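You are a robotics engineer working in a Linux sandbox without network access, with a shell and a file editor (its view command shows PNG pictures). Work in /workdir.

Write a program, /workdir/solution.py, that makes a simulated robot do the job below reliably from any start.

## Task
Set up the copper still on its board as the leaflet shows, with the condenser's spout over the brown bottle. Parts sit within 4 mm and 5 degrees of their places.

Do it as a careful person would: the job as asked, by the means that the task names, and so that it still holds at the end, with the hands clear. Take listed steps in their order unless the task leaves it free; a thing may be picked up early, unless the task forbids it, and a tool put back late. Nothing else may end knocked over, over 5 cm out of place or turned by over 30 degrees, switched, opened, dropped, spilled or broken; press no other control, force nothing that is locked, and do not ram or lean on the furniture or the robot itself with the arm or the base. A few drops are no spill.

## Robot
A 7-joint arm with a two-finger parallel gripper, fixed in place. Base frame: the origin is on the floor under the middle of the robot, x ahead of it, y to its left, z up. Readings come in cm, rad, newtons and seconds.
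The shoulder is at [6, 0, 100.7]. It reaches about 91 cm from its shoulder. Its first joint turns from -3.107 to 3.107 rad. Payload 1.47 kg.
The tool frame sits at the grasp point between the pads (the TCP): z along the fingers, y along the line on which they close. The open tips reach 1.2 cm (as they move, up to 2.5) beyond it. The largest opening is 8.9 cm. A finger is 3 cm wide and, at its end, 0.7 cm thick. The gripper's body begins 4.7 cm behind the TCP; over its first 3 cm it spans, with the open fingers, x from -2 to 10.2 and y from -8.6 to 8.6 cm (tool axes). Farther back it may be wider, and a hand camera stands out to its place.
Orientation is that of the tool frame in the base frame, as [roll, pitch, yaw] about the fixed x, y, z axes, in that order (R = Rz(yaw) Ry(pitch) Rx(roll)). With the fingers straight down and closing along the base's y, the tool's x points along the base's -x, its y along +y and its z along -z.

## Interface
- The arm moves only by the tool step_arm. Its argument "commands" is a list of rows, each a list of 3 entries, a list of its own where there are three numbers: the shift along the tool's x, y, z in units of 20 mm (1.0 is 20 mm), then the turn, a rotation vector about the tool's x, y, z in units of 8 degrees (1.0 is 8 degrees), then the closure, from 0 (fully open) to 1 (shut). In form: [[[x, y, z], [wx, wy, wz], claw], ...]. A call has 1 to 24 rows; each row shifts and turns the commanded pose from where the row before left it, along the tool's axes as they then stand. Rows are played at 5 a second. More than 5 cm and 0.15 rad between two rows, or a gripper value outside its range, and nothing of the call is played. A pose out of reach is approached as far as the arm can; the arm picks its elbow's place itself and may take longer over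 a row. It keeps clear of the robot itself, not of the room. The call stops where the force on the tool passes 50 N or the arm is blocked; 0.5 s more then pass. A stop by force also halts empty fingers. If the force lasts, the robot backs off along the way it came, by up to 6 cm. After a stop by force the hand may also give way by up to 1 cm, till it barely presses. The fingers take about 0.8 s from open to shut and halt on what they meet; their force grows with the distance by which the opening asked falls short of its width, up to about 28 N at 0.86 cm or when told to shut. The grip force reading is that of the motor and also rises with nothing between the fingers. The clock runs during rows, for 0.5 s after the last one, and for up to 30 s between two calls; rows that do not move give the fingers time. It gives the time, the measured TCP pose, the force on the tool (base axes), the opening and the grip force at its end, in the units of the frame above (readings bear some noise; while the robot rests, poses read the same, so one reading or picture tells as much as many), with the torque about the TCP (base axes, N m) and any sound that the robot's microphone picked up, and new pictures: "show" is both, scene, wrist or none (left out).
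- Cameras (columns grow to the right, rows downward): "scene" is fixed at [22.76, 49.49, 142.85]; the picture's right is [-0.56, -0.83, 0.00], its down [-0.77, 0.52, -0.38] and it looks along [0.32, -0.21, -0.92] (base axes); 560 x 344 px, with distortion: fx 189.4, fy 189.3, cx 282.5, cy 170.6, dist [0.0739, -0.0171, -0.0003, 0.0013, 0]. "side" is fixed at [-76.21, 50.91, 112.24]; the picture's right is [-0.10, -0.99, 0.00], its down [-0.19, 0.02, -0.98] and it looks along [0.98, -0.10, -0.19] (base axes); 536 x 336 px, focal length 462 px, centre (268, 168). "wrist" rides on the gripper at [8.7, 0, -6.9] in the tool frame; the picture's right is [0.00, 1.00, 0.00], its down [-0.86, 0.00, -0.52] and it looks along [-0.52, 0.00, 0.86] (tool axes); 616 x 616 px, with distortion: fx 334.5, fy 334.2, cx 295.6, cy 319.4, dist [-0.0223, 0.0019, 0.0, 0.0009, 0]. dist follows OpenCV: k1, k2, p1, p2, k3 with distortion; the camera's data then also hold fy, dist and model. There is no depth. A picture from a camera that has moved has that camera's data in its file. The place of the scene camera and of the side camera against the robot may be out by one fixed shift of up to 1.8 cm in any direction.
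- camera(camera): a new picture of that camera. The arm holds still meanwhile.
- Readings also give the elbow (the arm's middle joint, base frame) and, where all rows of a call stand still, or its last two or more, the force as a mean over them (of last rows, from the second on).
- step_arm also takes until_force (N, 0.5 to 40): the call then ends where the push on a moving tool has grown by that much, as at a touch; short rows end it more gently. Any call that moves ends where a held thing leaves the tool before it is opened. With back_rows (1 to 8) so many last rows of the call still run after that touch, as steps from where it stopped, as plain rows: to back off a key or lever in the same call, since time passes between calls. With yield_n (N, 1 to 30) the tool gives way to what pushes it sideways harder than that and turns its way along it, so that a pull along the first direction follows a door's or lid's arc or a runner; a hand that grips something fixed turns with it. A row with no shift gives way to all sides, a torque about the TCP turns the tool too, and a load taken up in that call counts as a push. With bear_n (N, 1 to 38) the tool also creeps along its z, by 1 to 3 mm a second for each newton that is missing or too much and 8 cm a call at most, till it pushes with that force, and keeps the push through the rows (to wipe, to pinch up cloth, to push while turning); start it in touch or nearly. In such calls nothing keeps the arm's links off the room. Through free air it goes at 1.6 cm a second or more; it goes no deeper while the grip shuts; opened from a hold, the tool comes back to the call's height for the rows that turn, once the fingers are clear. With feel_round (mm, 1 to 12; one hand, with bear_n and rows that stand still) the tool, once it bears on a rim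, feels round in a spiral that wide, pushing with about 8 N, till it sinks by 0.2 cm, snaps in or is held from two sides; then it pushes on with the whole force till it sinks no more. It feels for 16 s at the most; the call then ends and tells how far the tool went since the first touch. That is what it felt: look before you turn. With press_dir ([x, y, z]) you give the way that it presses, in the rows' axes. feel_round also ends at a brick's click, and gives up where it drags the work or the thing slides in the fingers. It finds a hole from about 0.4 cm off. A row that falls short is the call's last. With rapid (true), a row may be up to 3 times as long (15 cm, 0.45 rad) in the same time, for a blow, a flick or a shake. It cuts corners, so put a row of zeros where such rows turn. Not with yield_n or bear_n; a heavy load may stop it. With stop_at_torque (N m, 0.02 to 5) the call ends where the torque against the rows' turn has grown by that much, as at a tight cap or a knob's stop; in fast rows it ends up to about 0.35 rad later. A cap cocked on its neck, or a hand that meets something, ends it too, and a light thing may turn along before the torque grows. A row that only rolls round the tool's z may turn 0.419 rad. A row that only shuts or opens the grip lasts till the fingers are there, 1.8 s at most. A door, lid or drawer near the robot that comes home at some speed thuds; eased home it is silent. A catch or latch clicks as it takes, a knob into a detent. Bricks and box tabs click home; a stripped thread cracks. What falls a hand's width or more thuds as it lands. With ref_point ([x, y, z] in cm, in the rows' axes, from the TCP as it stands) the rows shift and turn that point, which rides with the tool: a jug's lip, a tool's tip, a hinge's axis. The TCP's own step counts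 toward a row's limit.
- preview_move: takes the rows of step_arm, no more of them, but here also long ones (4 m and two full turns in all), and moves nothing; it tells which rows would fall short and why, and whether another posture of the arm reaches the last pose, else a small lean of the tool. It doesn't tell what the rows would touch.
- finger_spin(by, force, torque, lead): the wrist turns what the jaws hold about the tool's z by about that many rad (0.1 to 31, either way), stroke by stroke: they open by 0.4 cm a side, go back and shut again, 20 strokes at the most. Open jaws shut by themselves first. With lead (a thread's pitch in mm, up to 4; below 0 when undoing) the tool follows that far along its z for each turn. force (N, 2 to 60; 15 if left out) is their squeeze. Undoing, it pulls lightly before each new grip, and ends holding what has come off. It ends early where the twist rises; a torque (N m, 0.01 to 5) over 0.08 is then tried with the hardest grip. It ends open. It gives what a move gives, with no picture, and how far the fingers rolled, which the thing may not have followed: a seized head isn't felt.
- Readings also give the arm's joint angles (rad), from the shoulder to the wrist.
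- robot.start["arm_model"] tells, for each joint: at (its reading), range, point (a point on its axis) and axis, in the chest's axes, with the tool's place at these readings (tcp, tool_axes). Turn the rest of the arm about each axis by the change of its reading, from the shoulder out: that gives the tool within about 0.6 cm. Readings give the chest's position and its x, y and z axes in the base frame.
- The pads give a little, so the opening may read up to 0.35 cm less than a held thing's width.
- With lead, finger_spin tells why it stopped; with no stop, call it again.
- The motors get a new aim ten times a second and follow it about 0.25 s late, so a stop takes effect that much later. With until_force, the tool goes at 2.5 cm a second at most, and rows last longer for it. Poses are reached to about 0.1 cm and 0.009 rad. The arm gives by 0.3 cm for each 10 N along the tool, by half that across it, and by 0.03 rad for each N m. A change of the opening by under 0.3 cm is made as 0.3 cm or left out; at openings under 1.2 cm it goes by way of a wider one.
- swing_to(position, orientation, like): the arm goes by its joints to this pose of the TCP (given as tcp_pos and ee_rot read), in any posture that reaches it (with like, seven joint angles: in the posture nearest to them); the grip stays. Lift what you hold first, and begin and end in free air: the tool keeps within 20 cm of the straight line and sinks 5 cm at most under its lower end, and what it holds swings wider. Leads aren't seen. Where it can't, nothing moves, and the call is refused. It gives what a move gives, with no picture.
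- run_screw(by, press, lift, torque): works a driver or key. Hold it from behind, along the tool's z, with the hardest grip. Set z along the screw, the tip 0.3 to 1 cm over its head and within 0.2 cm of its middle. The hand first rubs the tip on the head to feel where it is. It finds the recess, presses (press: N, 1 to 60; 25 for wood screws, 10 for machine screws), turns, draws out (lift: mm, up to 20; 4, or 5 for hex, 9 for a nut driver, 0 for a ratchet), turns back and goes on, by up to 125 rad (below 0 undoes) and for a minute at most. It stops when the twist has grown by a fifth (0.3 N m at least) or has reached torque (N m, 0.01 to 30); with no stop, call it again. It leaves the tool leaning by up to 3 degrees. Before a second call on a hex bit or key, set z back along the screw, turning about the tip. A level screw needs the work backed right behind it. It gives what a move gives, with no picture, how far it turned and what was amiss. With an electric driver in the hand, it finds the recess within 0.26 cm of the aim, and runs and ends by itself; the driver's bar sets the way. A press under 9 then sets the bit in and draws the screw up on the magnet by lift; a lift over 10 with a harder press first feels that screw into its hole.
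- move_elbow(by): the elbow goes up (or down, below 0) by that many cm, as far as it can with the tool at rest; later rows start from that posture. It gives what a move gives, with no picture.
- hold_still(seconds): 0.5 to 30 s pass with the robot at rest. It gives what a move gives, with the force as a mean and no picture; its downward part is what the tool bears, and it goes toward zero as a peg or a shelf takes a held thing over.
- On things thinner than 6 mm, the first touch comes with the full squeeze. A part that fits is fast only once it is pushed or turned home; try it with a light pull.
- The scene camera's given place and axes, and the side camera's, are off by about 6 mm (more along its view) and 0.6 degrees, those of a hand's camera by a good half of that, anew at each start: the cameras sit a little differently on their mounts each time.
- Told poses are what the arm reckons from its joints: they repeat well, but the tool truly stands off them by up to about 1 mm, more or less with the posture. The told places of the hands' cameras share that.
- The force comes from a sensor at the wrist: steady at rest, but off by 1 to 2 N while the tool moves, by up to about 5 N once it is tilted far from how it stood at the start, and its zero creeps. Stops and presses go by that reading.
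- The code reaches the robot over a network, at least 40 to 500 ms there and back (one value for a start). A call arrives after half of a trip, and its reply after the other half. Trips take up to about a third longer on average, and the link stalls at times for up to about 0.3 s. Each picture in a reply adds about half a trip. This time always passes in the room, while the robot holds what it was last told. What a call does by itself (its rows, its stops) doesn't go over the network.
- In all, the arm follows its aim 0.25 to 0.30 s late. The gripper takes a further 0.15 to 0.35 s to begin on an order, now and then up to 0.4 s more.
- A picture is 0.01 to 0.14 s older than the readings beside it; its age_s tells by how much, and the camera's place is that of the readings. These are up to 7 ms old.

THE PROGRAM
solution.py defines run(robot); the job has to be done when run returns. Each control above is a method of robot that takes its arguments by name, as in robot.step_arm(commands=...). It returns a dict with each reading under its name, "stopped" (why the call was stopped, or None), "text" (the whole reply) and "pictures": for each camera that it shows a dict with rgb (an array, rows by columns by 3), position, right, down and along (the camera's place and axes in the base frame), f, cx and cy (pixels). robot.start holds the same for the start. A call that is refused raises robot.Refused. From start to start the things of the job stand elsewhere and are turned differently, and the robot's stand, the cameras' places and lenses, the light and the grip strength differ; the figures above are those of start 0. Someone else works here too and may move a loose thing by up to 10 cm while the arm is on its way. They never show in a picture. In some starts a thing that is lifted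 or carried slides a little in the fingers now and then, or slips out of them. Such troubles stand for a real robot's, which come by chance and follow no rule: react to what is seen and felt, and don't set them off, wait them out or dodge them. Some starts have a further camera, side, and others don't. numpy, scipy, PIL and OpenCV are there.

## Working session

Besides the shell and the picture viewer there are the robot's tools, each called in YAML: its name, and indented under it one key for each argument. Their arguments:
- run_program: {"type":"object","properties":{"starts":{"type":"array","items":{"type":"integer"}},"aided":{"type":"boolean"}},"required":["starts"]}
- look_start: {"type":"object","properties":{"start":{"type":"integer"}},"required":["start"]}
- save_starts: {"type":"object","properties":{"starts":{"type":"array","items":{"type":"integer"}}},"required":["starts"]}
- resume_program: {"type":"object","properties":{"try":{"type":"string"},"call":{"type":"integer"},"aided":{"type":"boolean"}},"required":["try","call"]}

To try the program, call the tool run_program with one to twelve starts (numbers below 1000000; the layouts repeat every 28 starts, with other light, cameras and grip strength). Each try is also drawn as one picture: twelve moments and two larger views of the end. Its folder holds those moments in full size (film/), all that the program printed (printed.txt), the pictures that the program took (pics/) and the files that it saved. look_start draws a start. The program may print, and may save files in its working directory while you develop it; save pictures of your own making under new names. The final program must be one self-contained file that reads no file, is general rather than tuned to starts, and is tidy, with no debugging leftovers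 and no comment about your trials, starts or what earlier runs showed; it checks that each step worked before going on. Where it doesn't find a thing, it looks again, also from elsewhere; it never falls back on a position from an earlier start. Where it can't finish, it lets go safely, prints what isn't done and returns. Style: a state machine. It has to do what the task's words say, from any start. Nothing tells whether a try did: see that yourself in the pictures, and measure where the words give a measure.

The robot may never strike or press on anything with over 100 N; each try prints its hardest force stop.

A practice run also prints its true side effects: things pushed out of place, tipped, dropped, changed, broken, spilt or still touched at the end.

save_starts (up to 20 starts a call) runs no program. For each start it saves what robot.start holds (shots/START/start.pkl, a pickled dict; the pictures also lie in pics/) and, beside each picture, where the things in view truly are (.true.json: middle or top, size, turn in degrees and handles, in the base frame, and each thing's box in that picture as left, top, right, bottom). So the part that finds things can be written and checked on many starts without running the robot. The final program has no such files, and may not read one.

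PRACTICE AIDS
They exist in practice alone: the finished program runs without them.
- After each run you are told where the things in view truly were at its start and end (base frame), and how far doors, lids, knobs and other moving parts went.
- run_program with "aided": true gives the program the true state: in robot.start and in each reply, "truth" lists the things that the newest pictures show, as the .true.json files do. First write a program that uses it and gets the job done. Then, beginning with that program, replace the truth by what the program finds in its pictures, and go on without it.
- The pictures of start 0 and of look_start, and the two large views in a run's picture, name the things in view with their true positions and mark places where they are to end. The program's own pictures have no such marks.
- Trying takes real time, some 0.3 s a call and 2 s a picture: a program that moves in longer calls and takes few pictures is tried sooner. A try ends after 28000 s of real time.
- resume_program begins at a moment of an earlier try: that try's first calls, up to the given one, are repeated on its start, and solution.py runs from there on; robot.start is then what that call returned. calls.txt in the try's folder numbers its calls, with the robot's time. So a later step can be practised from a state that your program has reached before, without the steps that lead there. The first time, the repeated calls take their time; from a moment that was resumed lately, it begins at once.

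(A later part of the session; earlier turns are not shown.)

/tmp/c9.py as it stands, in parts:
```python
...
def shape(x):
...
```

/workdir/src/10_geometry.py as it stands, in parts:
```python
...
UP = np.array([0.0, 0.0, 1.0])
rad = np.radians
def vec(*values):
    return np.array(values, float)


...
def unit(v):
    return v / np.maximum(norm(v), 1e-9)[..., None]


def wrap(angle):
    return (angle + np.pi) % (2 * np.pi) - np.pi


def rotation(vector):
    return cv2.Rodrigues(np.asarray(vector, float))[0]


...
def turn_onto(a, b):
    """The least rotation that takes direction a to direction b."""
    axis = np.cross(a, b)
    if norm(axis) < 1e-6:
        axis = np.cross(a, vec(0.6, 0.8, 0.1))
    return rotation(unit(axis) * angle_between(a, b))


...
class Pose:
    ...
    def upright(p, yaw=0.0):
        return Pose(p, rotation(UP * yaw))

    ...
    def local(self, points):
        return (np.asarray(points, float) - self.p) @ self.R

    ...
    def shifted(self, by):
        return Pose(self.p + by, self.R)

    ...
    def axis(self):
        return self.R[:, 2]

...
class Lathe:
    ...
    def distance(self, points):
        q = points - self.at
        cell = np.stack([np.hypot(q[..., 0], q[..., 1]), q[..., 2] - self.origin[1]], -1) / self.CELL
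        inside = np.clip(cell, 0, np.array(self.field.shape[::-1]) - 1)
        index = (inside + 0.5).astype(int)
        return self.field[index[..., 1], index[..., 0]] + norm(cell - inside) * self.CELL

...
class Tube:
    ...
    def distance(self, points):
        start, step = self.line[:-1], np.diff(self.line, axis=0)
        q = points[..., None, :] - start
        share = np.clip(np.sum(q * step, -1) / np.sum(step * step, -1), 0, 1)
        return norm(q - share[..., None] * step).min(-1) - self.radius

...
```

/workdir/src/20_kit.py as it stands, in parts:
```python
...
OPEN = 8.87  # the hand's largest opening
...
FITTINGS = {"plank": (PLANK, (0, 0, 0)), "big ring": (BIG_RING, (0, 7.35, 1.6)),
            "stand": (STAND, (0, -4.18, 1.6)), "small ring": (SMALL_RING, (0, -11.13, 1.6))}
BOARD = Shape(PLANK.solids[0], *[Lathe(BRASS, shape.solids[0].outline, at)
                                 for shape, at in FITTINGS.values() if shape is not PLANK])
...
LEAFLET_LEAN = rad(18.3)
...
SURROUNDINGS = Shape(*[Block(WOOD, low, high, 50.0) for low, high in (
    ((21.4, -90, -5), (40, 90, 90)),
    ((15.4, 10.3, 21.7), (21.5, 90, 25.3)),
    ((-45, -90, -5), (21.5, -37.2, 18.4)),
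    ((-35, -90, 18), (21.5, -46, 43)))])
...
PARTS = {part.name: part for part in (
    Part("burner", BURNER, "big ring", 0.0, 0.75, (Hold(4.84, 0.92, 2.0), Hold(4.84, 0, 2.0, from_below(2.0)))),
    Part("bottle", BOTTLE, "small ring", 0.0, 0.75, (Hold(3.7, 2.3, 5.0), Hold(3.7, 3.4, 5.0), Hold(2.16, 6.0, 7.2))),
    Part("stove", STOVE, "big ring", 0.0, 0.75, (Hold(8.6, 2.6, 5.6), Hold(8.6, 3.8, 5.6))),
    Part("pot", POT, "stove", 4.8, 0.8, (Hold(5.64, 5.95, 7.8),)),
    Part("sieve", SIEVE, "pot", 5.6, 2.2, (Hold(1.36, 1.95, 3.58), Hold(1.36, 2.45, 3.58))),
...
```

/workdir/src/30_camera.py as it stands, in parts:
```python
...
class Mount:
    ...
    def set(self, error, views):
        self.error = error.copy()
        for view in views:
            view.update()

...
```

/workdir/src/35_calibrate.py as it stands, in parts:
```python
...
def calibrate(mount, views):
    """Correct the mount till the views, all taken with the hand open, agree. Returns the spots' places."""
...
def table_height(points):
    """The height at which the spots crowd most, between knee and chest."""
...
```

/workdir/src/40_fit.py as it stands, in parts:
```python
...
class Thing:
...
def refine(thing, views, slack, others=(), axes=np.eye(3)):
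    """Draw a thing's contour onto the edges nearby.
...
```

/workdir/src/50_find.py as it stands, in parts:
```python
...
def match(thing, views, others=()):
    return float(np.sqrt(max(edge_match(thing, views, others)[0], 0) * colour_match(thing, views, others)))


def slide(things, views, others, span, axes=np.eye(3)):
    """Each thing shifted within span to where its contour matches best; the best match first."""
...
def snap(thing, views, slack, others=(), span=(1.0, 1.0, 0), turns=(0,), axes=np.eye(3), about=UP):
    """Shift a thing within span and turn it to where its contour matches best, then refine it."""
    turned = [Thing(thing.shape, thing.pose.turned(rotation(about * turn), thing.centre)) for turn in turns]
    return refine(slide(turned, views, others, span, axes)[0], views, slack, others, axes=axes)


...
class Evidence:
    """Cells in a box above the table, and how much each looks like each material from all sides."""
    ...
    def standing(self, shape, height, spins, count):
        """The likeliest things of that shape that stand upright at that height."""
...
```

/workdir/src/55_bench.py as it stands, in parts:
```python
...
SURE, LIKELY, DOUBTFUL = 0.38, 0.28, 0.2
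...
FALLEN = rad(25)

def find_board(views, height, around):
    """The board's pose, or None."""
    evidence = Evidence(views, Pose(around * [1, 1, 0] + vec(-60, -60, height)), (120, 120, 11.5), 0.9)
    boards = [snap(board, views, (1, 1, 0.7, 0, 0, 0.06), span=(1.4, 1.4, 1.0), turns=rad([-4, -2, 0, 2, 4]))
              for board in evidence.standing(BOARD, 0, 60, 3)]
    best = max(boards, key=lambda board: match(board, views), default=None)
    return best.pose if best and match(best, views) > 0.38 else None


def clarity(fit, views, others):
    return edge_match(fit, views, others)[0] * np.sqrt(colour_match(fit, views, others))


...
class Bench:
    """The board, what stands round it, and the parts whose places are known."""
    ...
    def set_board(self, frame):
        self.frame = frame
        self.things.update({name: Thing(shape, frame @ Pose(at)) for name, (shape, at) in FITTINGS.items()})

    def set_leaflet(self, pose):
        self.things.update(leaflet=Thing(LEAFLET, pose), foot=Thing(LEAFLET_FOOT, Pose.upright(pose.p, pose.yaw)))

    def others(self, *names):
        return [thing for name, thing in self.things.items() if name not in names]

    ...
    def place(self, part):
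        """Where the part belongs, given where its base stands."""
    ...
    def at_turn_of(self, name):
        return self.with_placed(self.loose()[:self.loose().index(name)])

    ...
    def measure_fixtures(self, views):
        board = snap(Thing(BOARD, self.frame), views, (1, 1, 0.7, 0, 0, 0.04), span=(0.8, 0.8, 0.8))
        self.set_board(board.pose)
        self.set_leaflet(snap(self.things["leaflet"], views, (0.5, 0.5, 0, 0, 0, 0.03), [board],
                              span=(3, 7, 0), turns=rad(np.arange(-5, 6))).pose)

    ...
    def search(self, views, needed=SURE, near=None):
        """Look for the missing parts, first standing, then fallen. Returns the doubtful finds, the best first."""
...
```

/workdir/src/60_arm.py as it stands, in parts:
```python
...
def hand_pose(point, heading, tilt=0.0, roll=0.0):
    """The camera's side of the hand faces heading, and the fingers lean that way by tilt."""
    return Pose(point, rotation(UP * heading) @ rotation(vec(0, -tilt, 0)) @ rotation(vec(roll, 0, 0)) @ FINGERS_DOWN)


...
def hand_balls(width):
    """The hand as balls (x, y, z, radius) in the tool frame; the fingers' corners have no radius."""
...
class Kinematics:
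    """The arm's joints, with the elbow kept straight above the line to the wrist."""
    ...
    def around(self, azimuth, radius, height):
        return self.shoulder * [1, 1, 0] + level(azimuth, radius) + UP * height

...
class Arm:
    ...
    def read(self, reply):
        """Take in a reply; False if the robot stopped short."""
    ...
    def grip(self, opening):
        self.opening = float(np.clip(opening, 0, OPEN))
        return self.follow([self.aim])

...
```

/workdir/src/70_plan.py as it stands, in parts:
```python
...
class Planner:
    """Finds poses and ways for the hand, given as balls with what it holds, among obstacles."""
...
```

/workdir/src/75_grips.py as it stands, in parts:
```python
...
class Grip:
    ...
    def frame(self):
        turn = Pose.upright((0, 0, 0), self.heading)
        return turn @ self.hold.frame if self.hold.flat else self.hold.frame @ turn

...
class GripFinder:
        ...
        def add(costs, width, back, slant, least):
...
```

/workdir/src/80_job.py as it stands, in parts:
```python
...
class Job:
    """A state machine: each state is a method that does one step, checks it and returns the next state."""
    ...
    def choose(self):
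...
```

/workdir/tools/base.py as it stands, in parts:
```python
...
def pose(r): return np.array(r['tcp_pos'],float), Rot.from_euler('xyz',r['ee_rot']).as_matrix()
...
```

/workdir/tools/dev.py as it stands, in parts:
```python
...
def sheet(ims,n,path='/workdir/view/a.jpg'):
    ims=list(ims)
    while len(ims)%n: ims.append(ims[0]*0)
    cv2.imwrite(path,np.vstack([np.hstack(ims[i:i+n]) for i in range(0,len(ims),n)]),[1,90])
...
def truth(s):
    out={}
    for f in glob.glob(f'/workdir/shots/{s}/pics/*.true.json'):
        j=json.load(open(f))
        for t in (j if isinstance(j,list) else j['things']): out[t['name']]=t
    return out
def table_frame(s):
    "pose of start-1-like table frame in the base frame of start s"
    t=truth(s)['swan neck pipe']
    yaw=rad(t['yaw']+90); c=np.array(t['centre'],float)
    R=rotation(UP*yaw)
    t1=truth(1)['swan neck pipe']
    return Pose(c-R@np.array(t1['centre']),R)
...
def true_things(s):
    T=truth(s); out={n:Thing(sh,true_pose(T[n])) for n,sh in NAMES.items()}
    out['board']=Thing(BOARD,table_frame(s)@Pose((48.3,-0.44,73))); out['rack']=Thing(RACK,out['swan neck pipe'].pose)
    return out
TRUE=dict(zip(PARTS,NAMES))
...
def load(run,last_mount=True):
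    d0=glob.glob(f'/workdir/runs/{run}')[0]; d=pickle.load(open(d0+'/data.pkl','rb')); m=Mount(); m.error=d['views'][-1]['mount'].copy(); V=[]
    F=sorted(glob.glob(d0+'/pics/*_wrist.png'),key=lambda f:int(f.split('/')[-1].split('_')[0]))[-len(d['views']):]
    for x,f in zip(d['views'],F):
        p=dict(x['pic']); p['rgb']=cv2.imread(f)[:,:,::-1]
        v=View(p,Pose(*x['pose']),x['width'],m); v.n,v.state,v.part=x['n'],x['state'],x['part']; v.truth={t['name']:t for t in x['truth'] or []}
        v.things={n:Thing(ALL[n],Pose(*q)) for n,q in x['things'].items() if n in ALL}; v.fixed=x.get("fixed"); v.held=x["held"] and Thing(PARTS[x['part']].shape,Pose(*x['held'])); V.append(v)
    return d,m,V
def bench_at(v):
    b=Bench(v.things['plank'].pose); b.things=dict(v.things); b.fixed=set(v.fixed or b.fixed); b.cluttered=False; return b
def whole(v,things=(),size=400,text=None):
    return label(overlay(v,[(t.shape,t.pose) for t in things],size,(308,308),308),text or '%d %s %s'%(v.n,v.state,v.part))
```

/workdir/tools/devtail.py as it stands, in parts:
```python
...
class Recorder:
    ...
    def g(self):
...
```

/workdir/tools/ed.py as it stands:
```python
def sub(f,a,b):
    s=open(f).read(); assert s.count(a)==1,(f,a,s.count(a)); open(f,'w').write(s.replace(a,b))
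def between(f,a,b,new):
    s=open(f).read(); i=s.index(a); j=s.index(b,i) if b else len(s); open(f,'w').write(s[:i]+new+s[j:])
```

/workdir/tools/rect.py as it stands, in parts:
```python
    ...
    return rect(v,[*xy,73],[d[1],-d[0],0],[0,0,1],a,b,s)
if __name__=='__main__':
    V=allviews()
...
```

View /workdir/view/a.jpg

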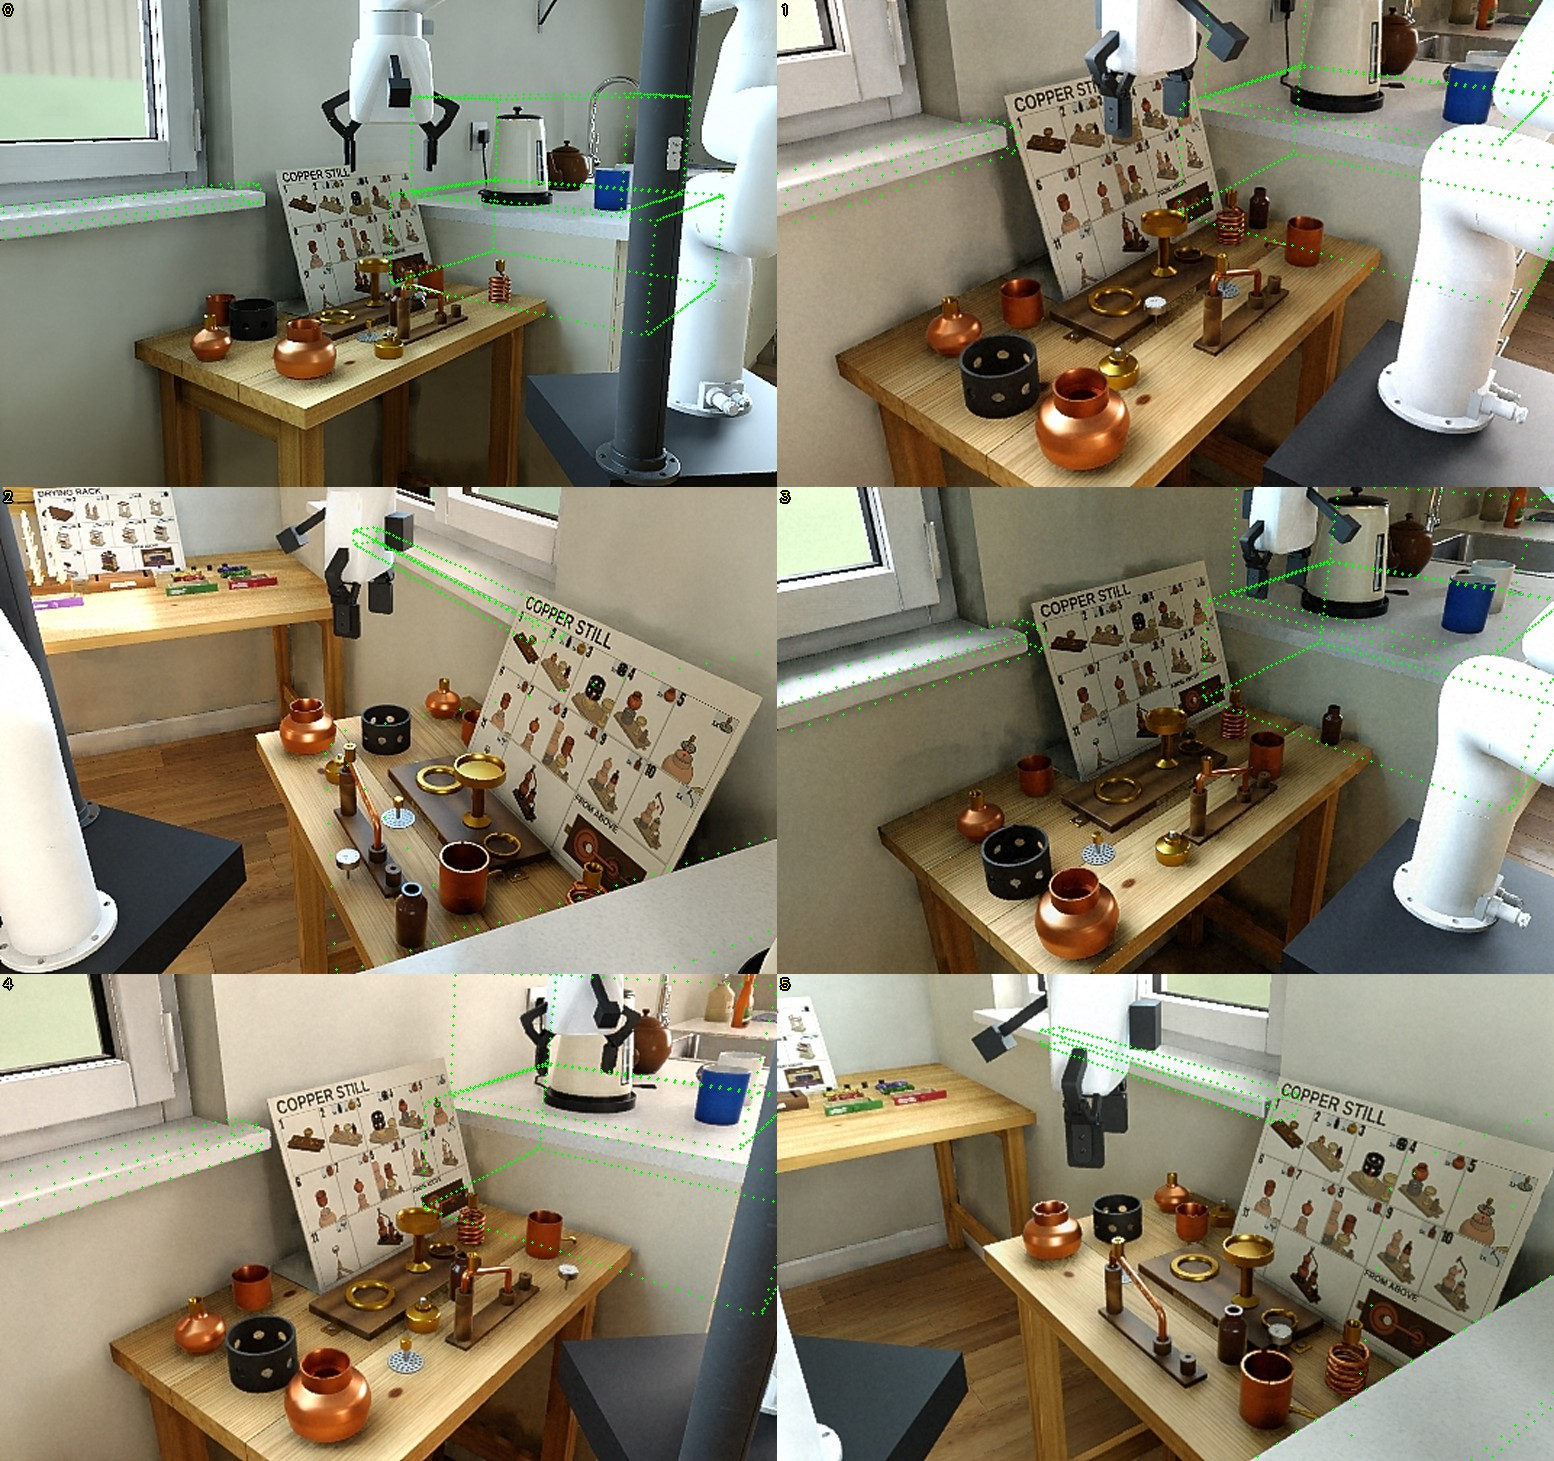

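```bash
cd /workdir; cat > /tmp/e1.py <<'E'
exec(open('/workdir/tools/ed.py').read())
sub('/workdir/src/55_bench.py','''        board = snap(Thing(BOARD, self.frame), views, (1, 1, 0.7, 0, 0, 0.04), span=(0.8, 0.8, 0.8))
        self.set_board(board.pose)
''','''        board = fit_board(Thing(BOARD, self.frame), views)
        self.set_board(board.pose)
''')
between('/workdir/src/55_bench.py','def find_board(','def clarity(','''def fit_board(rough, views):
    turned = [Thing(BOARD, rough.pose @ Pose.upright((0, 0, 0), turn)) for turn in rad(np.arange(-7.5, 8, 1.5))]
    fits = [refine(board, views, (1, 1, 0.7, 0, 0, 0.04)) for board in slide(turned, views, (), (1.4, 1.4, 0.8))[:4]]
    return max(fits, key=lambda board: match(board, views))


def find_board(views, height, around):
    """The board's pose, or None."""
    evidence = Evidence(views, Pose(around * [1, 1, 0] + vec(-60, -60, height)), (120, 120, 11.5), 0.9)
    boards = [fit_board(board, views) for board in evidence.standing(BOARD, 0, 60, 3)]
    best = max(boards, key=lambda board: match(board, views), default=None)
    return best.pose if best and match(best, views) > SURE else None


''')
E
python /tmp/e1.py; cat > /tmp/d9.py <<'E'
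exec(open('/workdir/tools/dev.py').read())
seen=set()
for f in sorted(glob.glob('/workdir/runs/0[12]*/data.pkl'),reverse=True):
    run=f.split('/')[-2]; s=int(run.split('start')[1])
    if s in seen: continue
    try: d,m,V=load(run)
    except Exception as e: continue
    seen.add(s)
    tf=table_frame(s)@Pose((48.3,-0.44,73))
    def e(p): return '%s %.1f'%(tf.local(p.p),np.degrees(wrap(p.yaw-tf.yaw)))
    F=[v for v in V if v.state=='find_board']; W=F+[v for v in V if v.state=='survey'][:7]
    m.set(np.zeros(6),V); t=time.time(); h=table_height(calibrate(m,F)); kin=Kinematics(d['start'])
    fr=find_board(F,h,kin.around(rad(25),45,0)); t1=time.time()-t; sc=match(Thing(BOARD,fr),F)
    calibrate(m,W); t=time.time(); b=fit_board(Thing(BOARD,fr),W); t2=time.time()-t
    b2=fit_board(Thing(BOARD,tf@Pose.upright((0.6,0.1,-.2),rad(-4.3))),W)
    pl=Planner(kin,hand_balls(OPEN),[Thing(SURROUNDINGS,tf)]); high=kin.shoulder[2]+17
    P=[hand_pose(kin.around(turn,44,high),turn,rad(31)) for turn in rad(np.arange(-5,56,10))]; B=hand_balls(OPEN)
    gap=min((Thing(SURROUNDINGS,tf).distance(p(B[:,:3]),30)-B[:,3]).min() for p in P)
    print(run,'h %.2f'%h,e(fr),'%.2f'%sc,'%.1fs'%t1,'|',e(b.pose),'%.2f %.1fs'%(match(b,W),t2),'|',e(b2.pose),'gap %.1f'%gap,flush=True)
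E
python /tmp/d9.py
```

```text
021_start7 h 73.02 [ 0.04  0.19 -0.09] 0.2 0.51 3.6s | [-0.03  0.15 -0.09] 0.1 0.51 3.6s | [-0.04  0.14 -0.1 ] -0.0 gap 13.8
021_start5 h 73.12 [-0.05  0.1  -0.  ] 0.2 0.48 2.9s | [ 0.04  0.03 -0.04] -0.1 0.49 3.2s | [ 0.04  0.03 -0.04] -0.1 gap 8.8
021_start14 h 73.81 [ 0.4   0.13 -0.25] -0.1 0.57 3.3s | [0.01 0.11 0.02] 0.0 0.53 3.2s | [0.02 0.11 0.02] -0.1 gap -0.1
021_start13 h 73.13 [-0.    0.07 -0.12] 0.1 0.55 3.2s | [ 0.06  0.09 -0.02] -0.1 0.51 3.1s | [ 0.07  0.09 -0.02] -0.1 gap 13.9
021_start12 h 73.57 [-0.16 -0.05  0.28] -0.3 0.52 3.6s | [-0.01 -0.04  0.07] -0.1 0.51 3.6s | [-0.01 -0.04  0.07] -0.2 gap 13.7
021_start10 h 74.70 [ 0.18  0.02 -0.23] -0.3 0.57 3.8s | [ 0.02  0.05 -0.07] -0.1 0.53 2.5s | [ 0.02  0.05 -0.06] -0.1 gap -0.1
020_start4 h 73.20 [-0.06 -0.04  0.16] -0.1 0.56 3.7s | [ 0.11 -0.    0.11] -0.2 0.53 3.5s | [ 0.11 -0.    0.1 ] -0.1 gap 0.4
018_start3 h 72.73 [ 0.27  0.08 -0.35] -0.4 0.56 3.9s | [ 0.13  0.15 -0.13] -0.0 0.51 3.7s | [ 0.14  0.15 -0.14] 0.0 gap 18.9
018_start20 h 73.20 [ 0.28  0.05 -0.27] -0.2 0.53 3.8s | [ 0.07 -0.04 -0.05] -0.1 0.51 3.6s | [ 0.07 -0.04 -0.05] 0.0 gap 0.4
018_start1 h 72.78 [ 0.06  0.14 -0.37] 0.3 0.59 3.7s | [-0.08  0.11 -0.11] 0.2 0.53 3.5s | [-0.08  0.11 -0.11] 0.2 gap 13.9
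017_start9 h 73.29 [-0.01  0.2  -0.01] -0.1 0.54 2.3s | [-0.01  0.19 -0.05] -0.0 0.52 3.4s | [-0.01  0.19 -0.05] -0.0 gap 4.0
017_start2 h 72.19 [ 0.31  0.08 -0.33] -0.4 0.55 3.3s | [ 0.04  0.   -0.03] -0.2 0.52 3.4s | [ 0.05  0.   -0.03] -0.1 gap 4.0
017_start0 h 72.93 [ 0.25  0.01 -0.09] -0.2 0.54 3.3s | [ 0.11  0.1  -0.  ] -0.0 0.52 3.2s | [ 0.11  0.1  -0.  ] -0.0 gap 9.5
016_start8 h 73.43 [ 0.17  0.12 -0.12] 0.2 0.54 3.3s | [ 0.02  0.04 -0.03] -0.1 0.52 3.7s | [ 0.02  0.05 -0.03] -0.1 gap 13.7
016_start6 h 73.24 [ 0.08 -0.1  -0.1 ] 0.0 0.55 3.8s | [ 0.04 -0.04 -0.08] -0.2 0.52 3.7s | [ 0.04 -0.04 -0.08] -0.1 gap 5.3
016_start27 h 72.65 [ 0.17  0.02 -0.24] -0.0 0.51 4.0s | [ 0.02  0.07 -0.11] -0.1 0.49 3.2s | [ 0.02  0.07 -0.11] -0.1 gap 18.9
014_start11 h 73.82 [-0.21 -0.01  0.02] -0.0 0.49 3.5s | [-0.07 -0.07 -0.1 ] -0.3 0.49 3.5s | [-0.08 -0.07 -0.11] -0.2 gap 0.4
```

```bash
cd /workdir; cat > /tmp/d10.py <<'E'
exec(open('/workdir/tools/dev.py').read())
ims=[]
for run,name in (('021_start5','column'),('021_start13','pipe'),('021_start14','thermometer')):
    d,m,V=load(run); W=[v for v in V if v.state=='look_again' and v.part==name][:3]
    after=[v for v in V if v.n>W[-1].n]
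    T=after[0].things[name] if after and name in after[0].things else Thing(PARTS[name].shape,Pose(*d['things'][name]))
    b=bench_at(W[0]); print(run,b.frame.local(T.pose.p),b.frame.local(T.centre),T.pose.axis@b.frame.R,T.pose.R[:,0]@b.frame.R,W[-1].truth.get(TRUE[name]),'shoulder',b.frame.local(Kinematics(d['start']).shoulder))
    ims+=[whole(v,[T],520) for v in W]
sheet(ims,3)
E
python /tmp/d10.py
```

```text
021_start5 [ 8.4  15.51  2.86] [ 9.63 13.22  2.89] [ 0.47 -0.88  0.01] [-0.08 -0.06 -1.  ] {'name': 'herb column', 'centre': [46.0, 57.2, 75.8], 'size': [5.7, 5.7, 5.2], 'yaw': -106.0, 'tilt': 90, 'foot_top_z': [72.0, 79.7]} shoulder [-59.11   1.03  27.74]
021_start13 [-18.21   3.43   0.89] [-10.44   0.62   0.63] [ 0.91  0.42 -0.01] [ 0.42 -0.91 -0.03] {'name': 'swan neck pipe', 'centre': [37.8, -9.8, 73.7], 'size': [12.7, 1.6, 11.8], 'yaw': -65.0, 'tilt': 90, 'foot_top_z': [72.7, 74.6]} shoulder [-42.39  10.27  27.73]
021_start14 [-9.31 -7.31 -2.44] [-9.31 -7.31 -0.6 ] [-0. -0.  1.] [-0.06  1.    0.  ] {'name': 'dial thermometer', 'centre': [33.0, 36.3, 74.8], 'size': [3.0, 3.0, 3.7], 'yaw': -155.0, 'tilt': 180, 'foot_top_z': [73.0, 76.7]} shoulder [-54.05 -13.98  27.67]
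```

View /workdir/view/a.jpg

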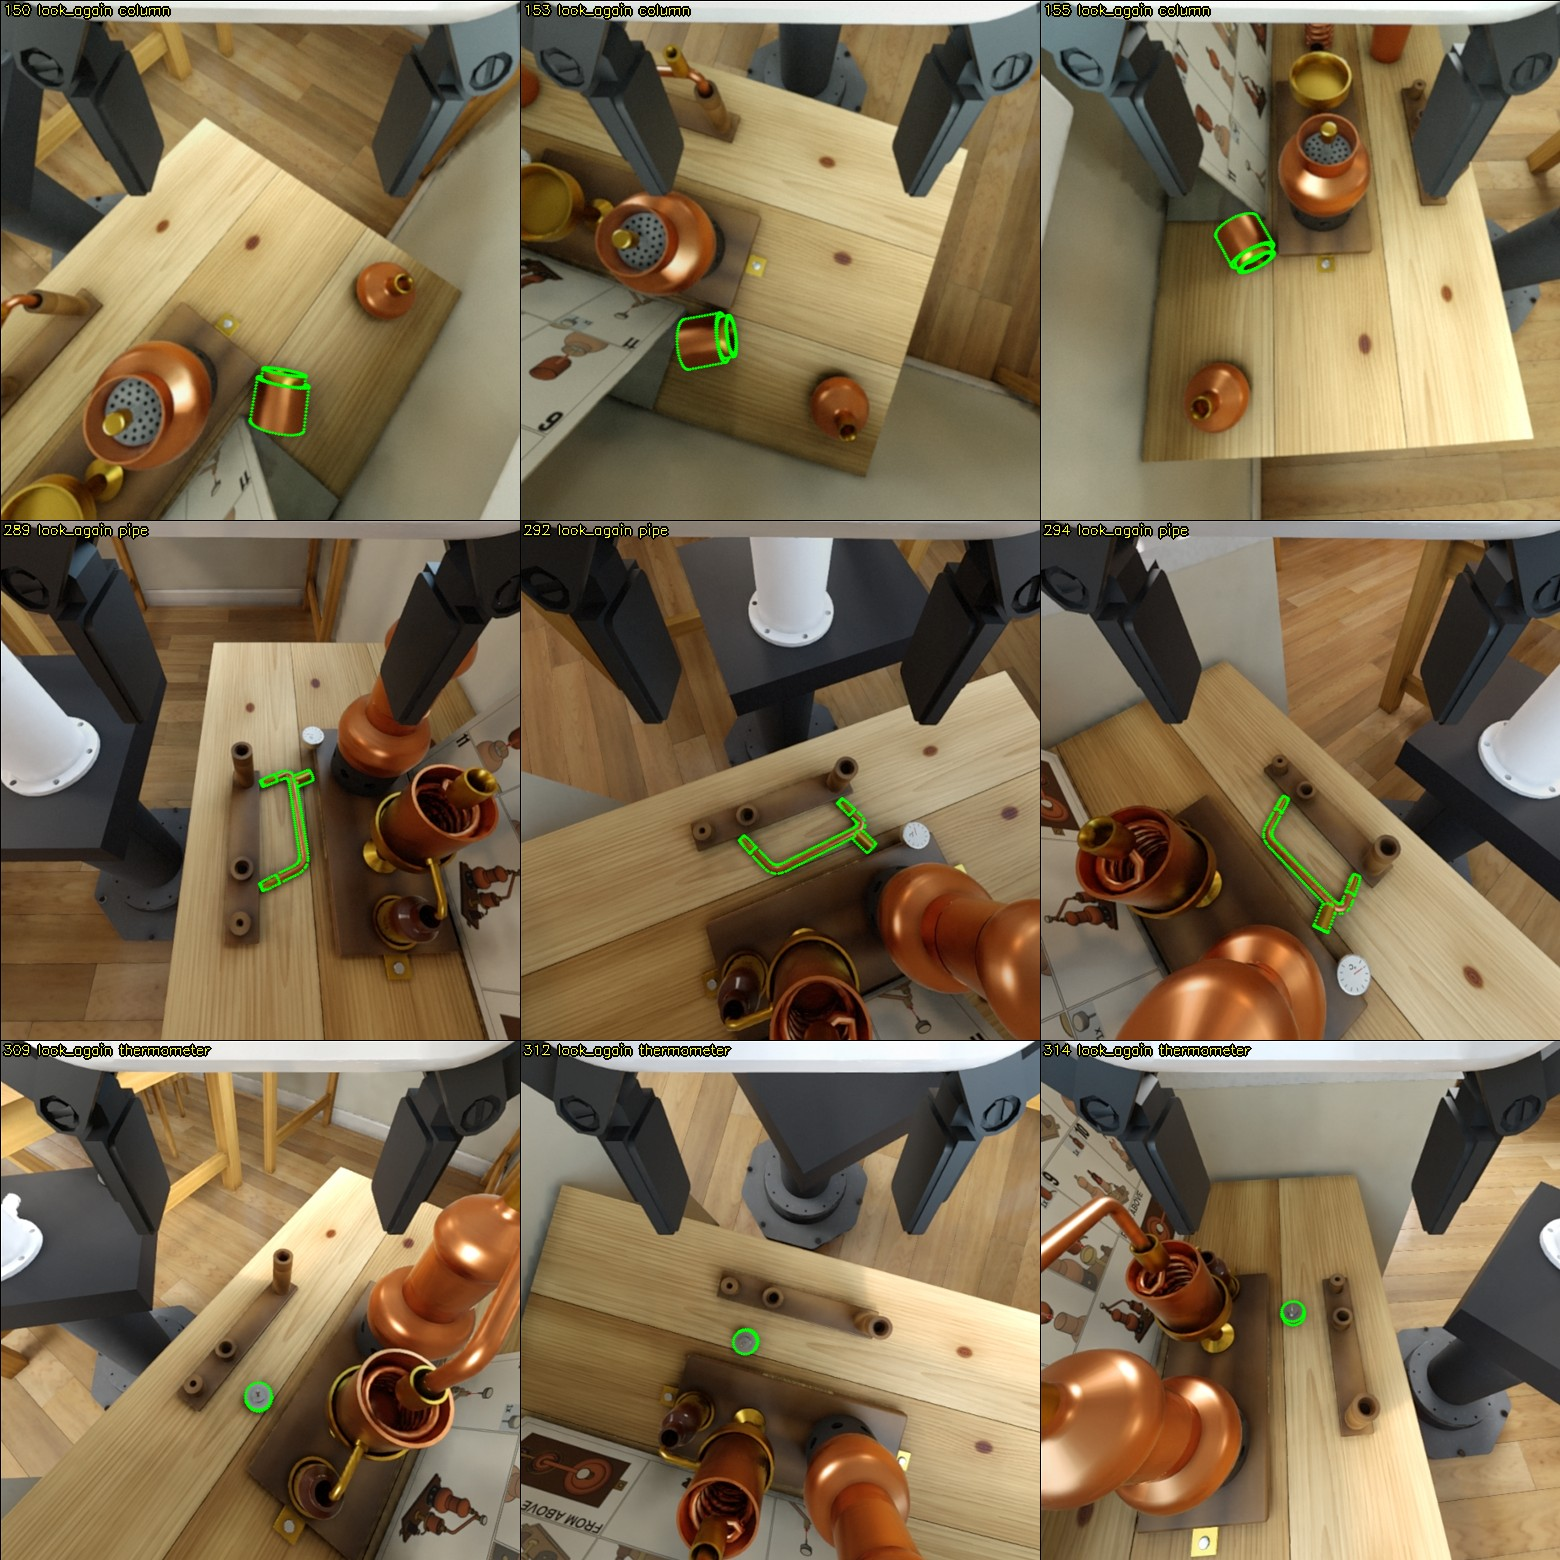

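```bash
cd /workdir; sed -i 's/slide(turned, views, (), (1.4, 1.4, 0.8))/slide(turned, views, (), (1.4, 1.4, 1.8))/' src/55_bench.py; for f in runs/01[0-9]*/log.txt runs/02*/log.txt; do python - $f <<'E'
import sys,re
L=open(sys.argv[1]).read().split('\n'); part=''; out=[]
for i,l in enumerate(L):
    m=re.search(r'choose .*-> approach (\w+)',l)
    if m: part=m[1]
    if 'left the tool' in l and 'FORCED' not in l:
        nxt=[x for x in L[i:] if ' identify' in x and 'missing' in x][:1]
        out.append((part,re.search(r'foot (\S+)',l)[1] if 'foot' in l else '',nxt and nxt[0].split('missing')[1][:60]))
print(sys.argv[1].split('/')[1],out or '')
E
done
```

```text
012_start4 
013_start4 
014_start10 
014_start11 
014_start2 
014_start5 
014_start6 
014_start7 
014_start8 [('burner', '4.82', ' [] fallen []'), ('column', '7.41', ' [] fallen []')]
014_start9 
016_start1 [('pipe', '16.05', " ['pipe'] fallen []")]
016_start2 
016_start27 
016_start6 [('cup', '6.65', ' [] fallen []')]
016_start8 [('column', '2.91', ' [] fallen []')]
016_start9 
017_start0 
017_start1 
017_start2 
017_start20 
017_start3 
017_start9 
018_start1 
018_start20 
018_start3 
020_start4 
021_start10 [('cup', '5.12', ' [] fallen []')]
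021_start12 
021_start13 
021_start14 
021_start5 
021_start7 
```

```bash
cd /workdir; cat > tools/t_fallen.py <<'E'
"""python tools/t_fallen.py PARTS N : how often a chain of handlings exists for a randomly fallen part"""
exec(open('/workdir/tools/dev.py').read())
from multiprocessing import Pool
from scipy.optimize import minimize
COM={'thermometer':vec(0,0,3.0),'bottle':vec(0,0,3.0),'coil':vec(0,0,3.3)}
def rest(name,rng):
    sh=PARTS[name].shape; P=np.vstack([sh.skin]+[s.rim[0]+s.at for s in sh.solids if isinstance(s,Lathe)]); c=COM.get(name,sh.skin.mean(0)); Q=P-c
    while True:
        u=unit(rng.normal(size=3))
        for k in range(600):
            h=Q@u; w=np.exp((h-h.max())/0.02); g=w@Q/w.sum(); g-=u*(g@u); u=unit(u-g*0.006)
        R=rotation(UP*rng.uniform(0,7))@turn_onto(u,-UP); pose=Pose(R=R)
        if pose.lean>FALLEN: return pose.shifted(-pose(c)*[1,1,0]-UP*pose(P)[:,2].min())
def scene(s,name):
    T=true_things(s); b=Bench(T['board'].pose); t=truth(s); b.cluttered=False
    b.set_leaflet(b.frame@Pose((7,-11.5,-0.1),rotation(vec(0,LEAFLET_LEAN,0))))
    for n in PARTS: b.things[n]=T[TRUE[n]]
    b.things['rack']=T['rack']; b2=b.at_turn_of(name); b2.fixed=set(FITTINGS)|set(list(PARTS)[:list(PARTS).index(name)])
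    job=Job.__new__(Job); job.kin=Kinematics(pickle.load(open(f'/workdir/shots/{s}/start.pkl','rb'))); job.bench=b2; job.tries=Counter(); job.misses=[]; job.vetted={}; job.problem=None
    return job
def case(name,k):
    rng=np.random.default_rng(k*31+len(name)); s=k%28; job=scene(s,name); b=job.bench; part=PARTS[name]; a=b.things[name].centre; z=b.place(part).p
    while True:
        p=a+(z-a)*rng.uniform(0,0.6)+rng.normal(size=3)*4; p[2]=b.frame.p[2]; pose=rest(name,rng).shifted(p); skin=pose(part.shape.skin); L=b.frame.local(skin)
        if (L[:,:2].min(0)>[-23,-36]).all() and (L[:,:2].max(0)<[21,37]).all() and min(o.distance(skin,1).min() for o in b.others(name))>0.1: break
    b.things[name]=Thing(part.shape,pose); b.shaken.add(name); return job
def chain(a):
    name,k=a; job=case(name,k); b=job.bench; first=b.things[name]; steps=[]; t=time.time(); job.rescue=lambda:None
    for i in range(5):
        nxt=job.choose()
        if nxt!=job.approach: break
        steps.append('%s%s h%d t%.0f %.1f'%('' if job.part.name==name else job.part.name+' ','place' if not job.parking else 'lay' if job.goal.lean>FALLEN else 'stand',job.part.holds.index(job.grip.hold),np.degrees(job.grip.pinch.tilt),job.grip.cost))
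        b.things[job.part.name]=Thing(job.part.shape,job.goal); job.tries['laid',job.part.name]=int(job.goal.lean>FALLEN)
        if not job.parking: break
    ok=bool(steps) and steps[-1].startswith('place')
    return name,k,ok,'%s %d %s at %s lean %.0f way %.0f %s %.0fs'%(name,k,'ok ' if ok else 'BAD',b.frame.local(first.centre)[:2].round(),np.degrees(first.pose.lean),np.degrees(np.arctan2(*(first.pose.axis@b.frame.R)[1::-1])),steps,time.time()-t)
if __name__=='__main__':
    names=sys.argv[1].split(','); N=int(sys.argv[2]); verbose=len(sys.argv)>3
    with Pool(2) as P:
        R=P.map(chain,[(n,k) for n in names for k in range(N)],1)
    for r in R:
        if verbose or not r[2]: print(r[3])
    print({n:sum(r[2] for r in R if r[0]==n) for n in names},'of',N)
E
time OMP_NUM_THREADS=1 python tools/t_fallen.py pipe,thermometer 20 v
```

```text
pipe 0 ok  at [-12.  10.] lean 88 way 47 ['lay h0 t80 2.5', 'stand h0 t30 4.8', 'place h0 t10 0.0'] 40s
pipe 1 ok  at [-9. -1.] lean 87 way 156 ['lay h1 t90 3.7', 'stand h0 t-23 6.8', 'place h0 t0 0.4'] 27s
pipe 2 BAD at [-10.  10.] lean 86 way -30 [] 48s
pipe 3 BAD at [-11.   6.] lean 88 way 163 [] 33s
pipe 4 ok  at [-11.   3.] lean 87 way -24 ['lay h1 t-90 4.0', 'stand h0 t-60 5.0', 'place h0 t0 0.9'] 17s
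pipe 5 ok  at [-10.   0.] lean 86 way 145 ['lay h2 t-80 5.0', 'stand h0 t20 6.3', 'place h1 t70 0.5'] 37s
pipe 6 BAD at [-10.   5.] lean 86 way 155 [] 31s
pipe 7 ok  at [-10.   1.] lean 87 way -33 ['thermometer stand h0 t10 0.2', 'lay h1 t60 8.1', 'stand h0 t20 5.6', 'place h0 t0 1.5'] 94s
pipe 8 BAD at [-9.  3.] lean 88 way 31 [] 25s
pipe 9 ok  at [-14.  10.] lean 87 way 97 ['lay h0 t80 2.3', 'stand h0 t-45 6.2', 'place h1 t70 0.6'] 23s
pipe 10 BAD at [-18.   5.] lean 148 way 79 [] 27s
pipe 11 BAD at [-10.   4.] lean 86 way 39 [] 38s
pipe 12 ok  at [-12.  14.] lean 86 way -128 ['lay h2 t-80 3.6', 'stand h0 t-60 5.3', 'place h0 t0 1.7'] 16s
pipe 13 ok  at [-12.   6.] lean 88 way 49 ['lay h0 t80 3.9', 'stand h0 t-38 6.7', 'place h0 t0 1.9'] 19s
pipe 14 BAD at [-10.   7.] lean 88 way -24 [] 39s
pipe 15 BAD at [-13.   8.] lean 86 way 1 [] 41s
pipe 16 ok  at [-14.   8.] lean 88 way 86 ['lay h0 t80 2.6', 'stand h0 t-45 6.4', 'place h1 t70 0.5'] 26s
pipe 17 BAD at [-9.  7.] lean 86 way 31 [] 29s
pipe 18 BAD at [-9. -1.] lean 88 way -31 [] 34s
pipe 19 ok  at [-15.  10.] lean 87 way 83 ['lay h0 t80 2.3', 'stand h0 t30 5.2', 'place h0 t0 1.7'] 34s
thermometer 0 BAD at [-8. -7.] lean 180 way 110 [] 5s
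thermometer 1 ok  at [-8. 10.] lean 89 way -179 ['lay h4 t0 2.6', 'place h0 t40 3.6'] 7s
thermometer 2 BAD at [-12.   6.] lean 89 way -48 [] 4s
thermometer 3 BAD at [  4. -16.] lean 89 way 7 [] 4s
thermometer 4 ok  at [-11.   2.] lean 63 way -22 ['place h0 t-70 2.2'] 1s
thermometer 5 ok  at [ -3. -17.] lean 63 way 146 ['place h1 t-70 5.2'] 0s
thermometer 6 ok  at [-13.  -4.] lean 89 way -67 ['lay h4 t0 7.3', 'place h0 t50 3.0'] 5s
thermometer 7 ok  at [ -3. -16.] lean 89 way -142 ['lay h3 t0 1.8', 'place h0 t70 2.3'] 5s
thermometer 8 ok  at [ -3. -24.] lean 89 way 94 ['place h0 t-70 2.5'] 1s
thermometer 9 ok  at [-9. -4.] lean 63 way 122 ['place h0 t-60 1.2'] 3s
thermometer 10 BAD at [ -0. -18.] lean 180 way 63 [] 5s
thermometer 11 ok  at [-19. -15.] lean 63 way 6 ['place h0 t40 3.5'] 1s
thermometer 12 ok  at [-12.  -2.] lean 63 way -36 ['place h0 t70 3.1'] 1s
thermometer 13 ok  at [-8. 15.] lean 63 way -61 ['lay h0 t-90 6.2', 'place h0 t60 2.6'] 6s
thermometer 14 BAD at [-10.   0.] lean 180 way 180 [] 5s
thermometer 15 ok  at [-4. 20.] lean 180 way 151 ['lay h2 t70 7.0', 'place h0 t40 3.6'] 8s
thermometer 16 BAD at [-10.  -1.] lean 89 way -6 [] 4s
thermometer 17 BAD at [-10. -11.] lean 180 way 132 [] 6s
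thermometer 18 BAD at [-9.  0.] lean 180 way 93 [] 5s
thermometer 19 ok  at [-10.   1.] lean 89 way -97 ['place h0 t50 5.1'] 1s
{'pipe': 10, 'thermometer': 12} of 20
real	6m24.155s
user	12m32.817s
sys	0m4.358s
```

```bash
cd /workdir; cat > /tmp/p1.py <<'E'
import sys; sys.argv=['x']
src=open('/workdir/tools/t_fallen.py').read().split("if __name__")[0]; exec(src)
import cProfile,pstats
cProfile.run("print(chain(('pipe',0))[3])",'/tmp/prof'); pstats.Stats('/tmp/prof').sort_stats('cumtime').print_stats(28)
E
OMP_NUM_THREADS=1 python /tmp/p1.py | cut -c1-150
```

```text
pipe 0 ok  at [-12.  10.] lean 88 way 47 ['lay h0 t80 2.5', 'stand h0 t30 4.8', 'place h0 t10 0.0'] 46s
Fri Dec 25 13:08:23 2026    /tmp/prof

         20444747 function calls (20442141 primitive calls) in 46.271 seconds

   Ordered by: cumulative time
   List reduced from 383 to 28 due to restriction <28>

   ncalls  tottime  percall  cumtime  percall filename:lineno(function)
        1    0.000    0.000   46.290   46.290 {built-in method builtins.exec}
        1    0.000    0.000   46.290   46.290 <string>:1(<module>)
        1    0.000    0.000   46.290   46.290 <string>:27(chain)
        3    0.000    0.000   46.073   15.358 /workdir/src/80_job.py:236(choose)
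       11    0.042    0.004   46.054    4.187 /workdir/src/75_grips.py:128(best_handling)
       90    0.392    0.004   45.949    0.511 /workdir/src/75_grips.py:115(grips)
        2    0.000    0.000   45.567   22.784 /workdir/src/80_job.py:226(make_room)
        2    0.000    0.000   45.567   22.784 /workdir/src/80_job.py:196(way_to_park)
        9    0.001    0.000   44.401    4.933 /workdir/src/80_job.py:200(way_to_stand)
      270    0.079    0.000   39.224    0.145 /workdir/src/75_grips.py:88(descents)
     2160    0.149    0.000   39.121    0.018 /workdir/src/75_grips.py:90(add)
        4    0.000    0.000   34.160    8.540 /workdir/src/80_job.py:207(<genexpr>)
     1566    0.045    0.000   32.891    0.021 /workdir/src/70_plan.py:52(rate)
     1566    0.133    0.000   32.822    0.021 /workdir/src/70_plan.py:43(assess)
     4688    1.013    0.000   24.307    0.005 /workdir/src/70_plan.py:20(clearance)
     3127    0.322    0.000   22.804    0.007 /workdir/src/70_plan.py:38(gaps)
    61191    3.634    0.000   14.523    0.000 /workdir/src/10_geometry.py:210(distance)
     1566    1.879    0.001   12.713    0.008 /workdir/src/60_arm.py:71(solve)
   489084   11.294    0.000   11.294    0.000 {method 'reduce' of 'numpy.ufunc' objects}
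   101344    0.054    0.000    8.564    0.000 {method 'max' of 'numpy.ndarray' objects}
    10614    2.572    0.000    6.318    0.001 /workdir/src/60_arm.py:59(forward)
    10537    1.226    0.000    5.823    0.001 /workdir/src/10_geometry.py:247(distance)
   164340    0.120    0.000    3.635    0.000 /workdir/src/75_grips.py:62(hand)
   520627    0.981    0.000    2.694    0.000 /workdir/src/10_geometry.py:71(__matmul__)
   164340    0.156    0.000    2.585    0.000 /workdir/src/75_grips.py:57(frame)
```

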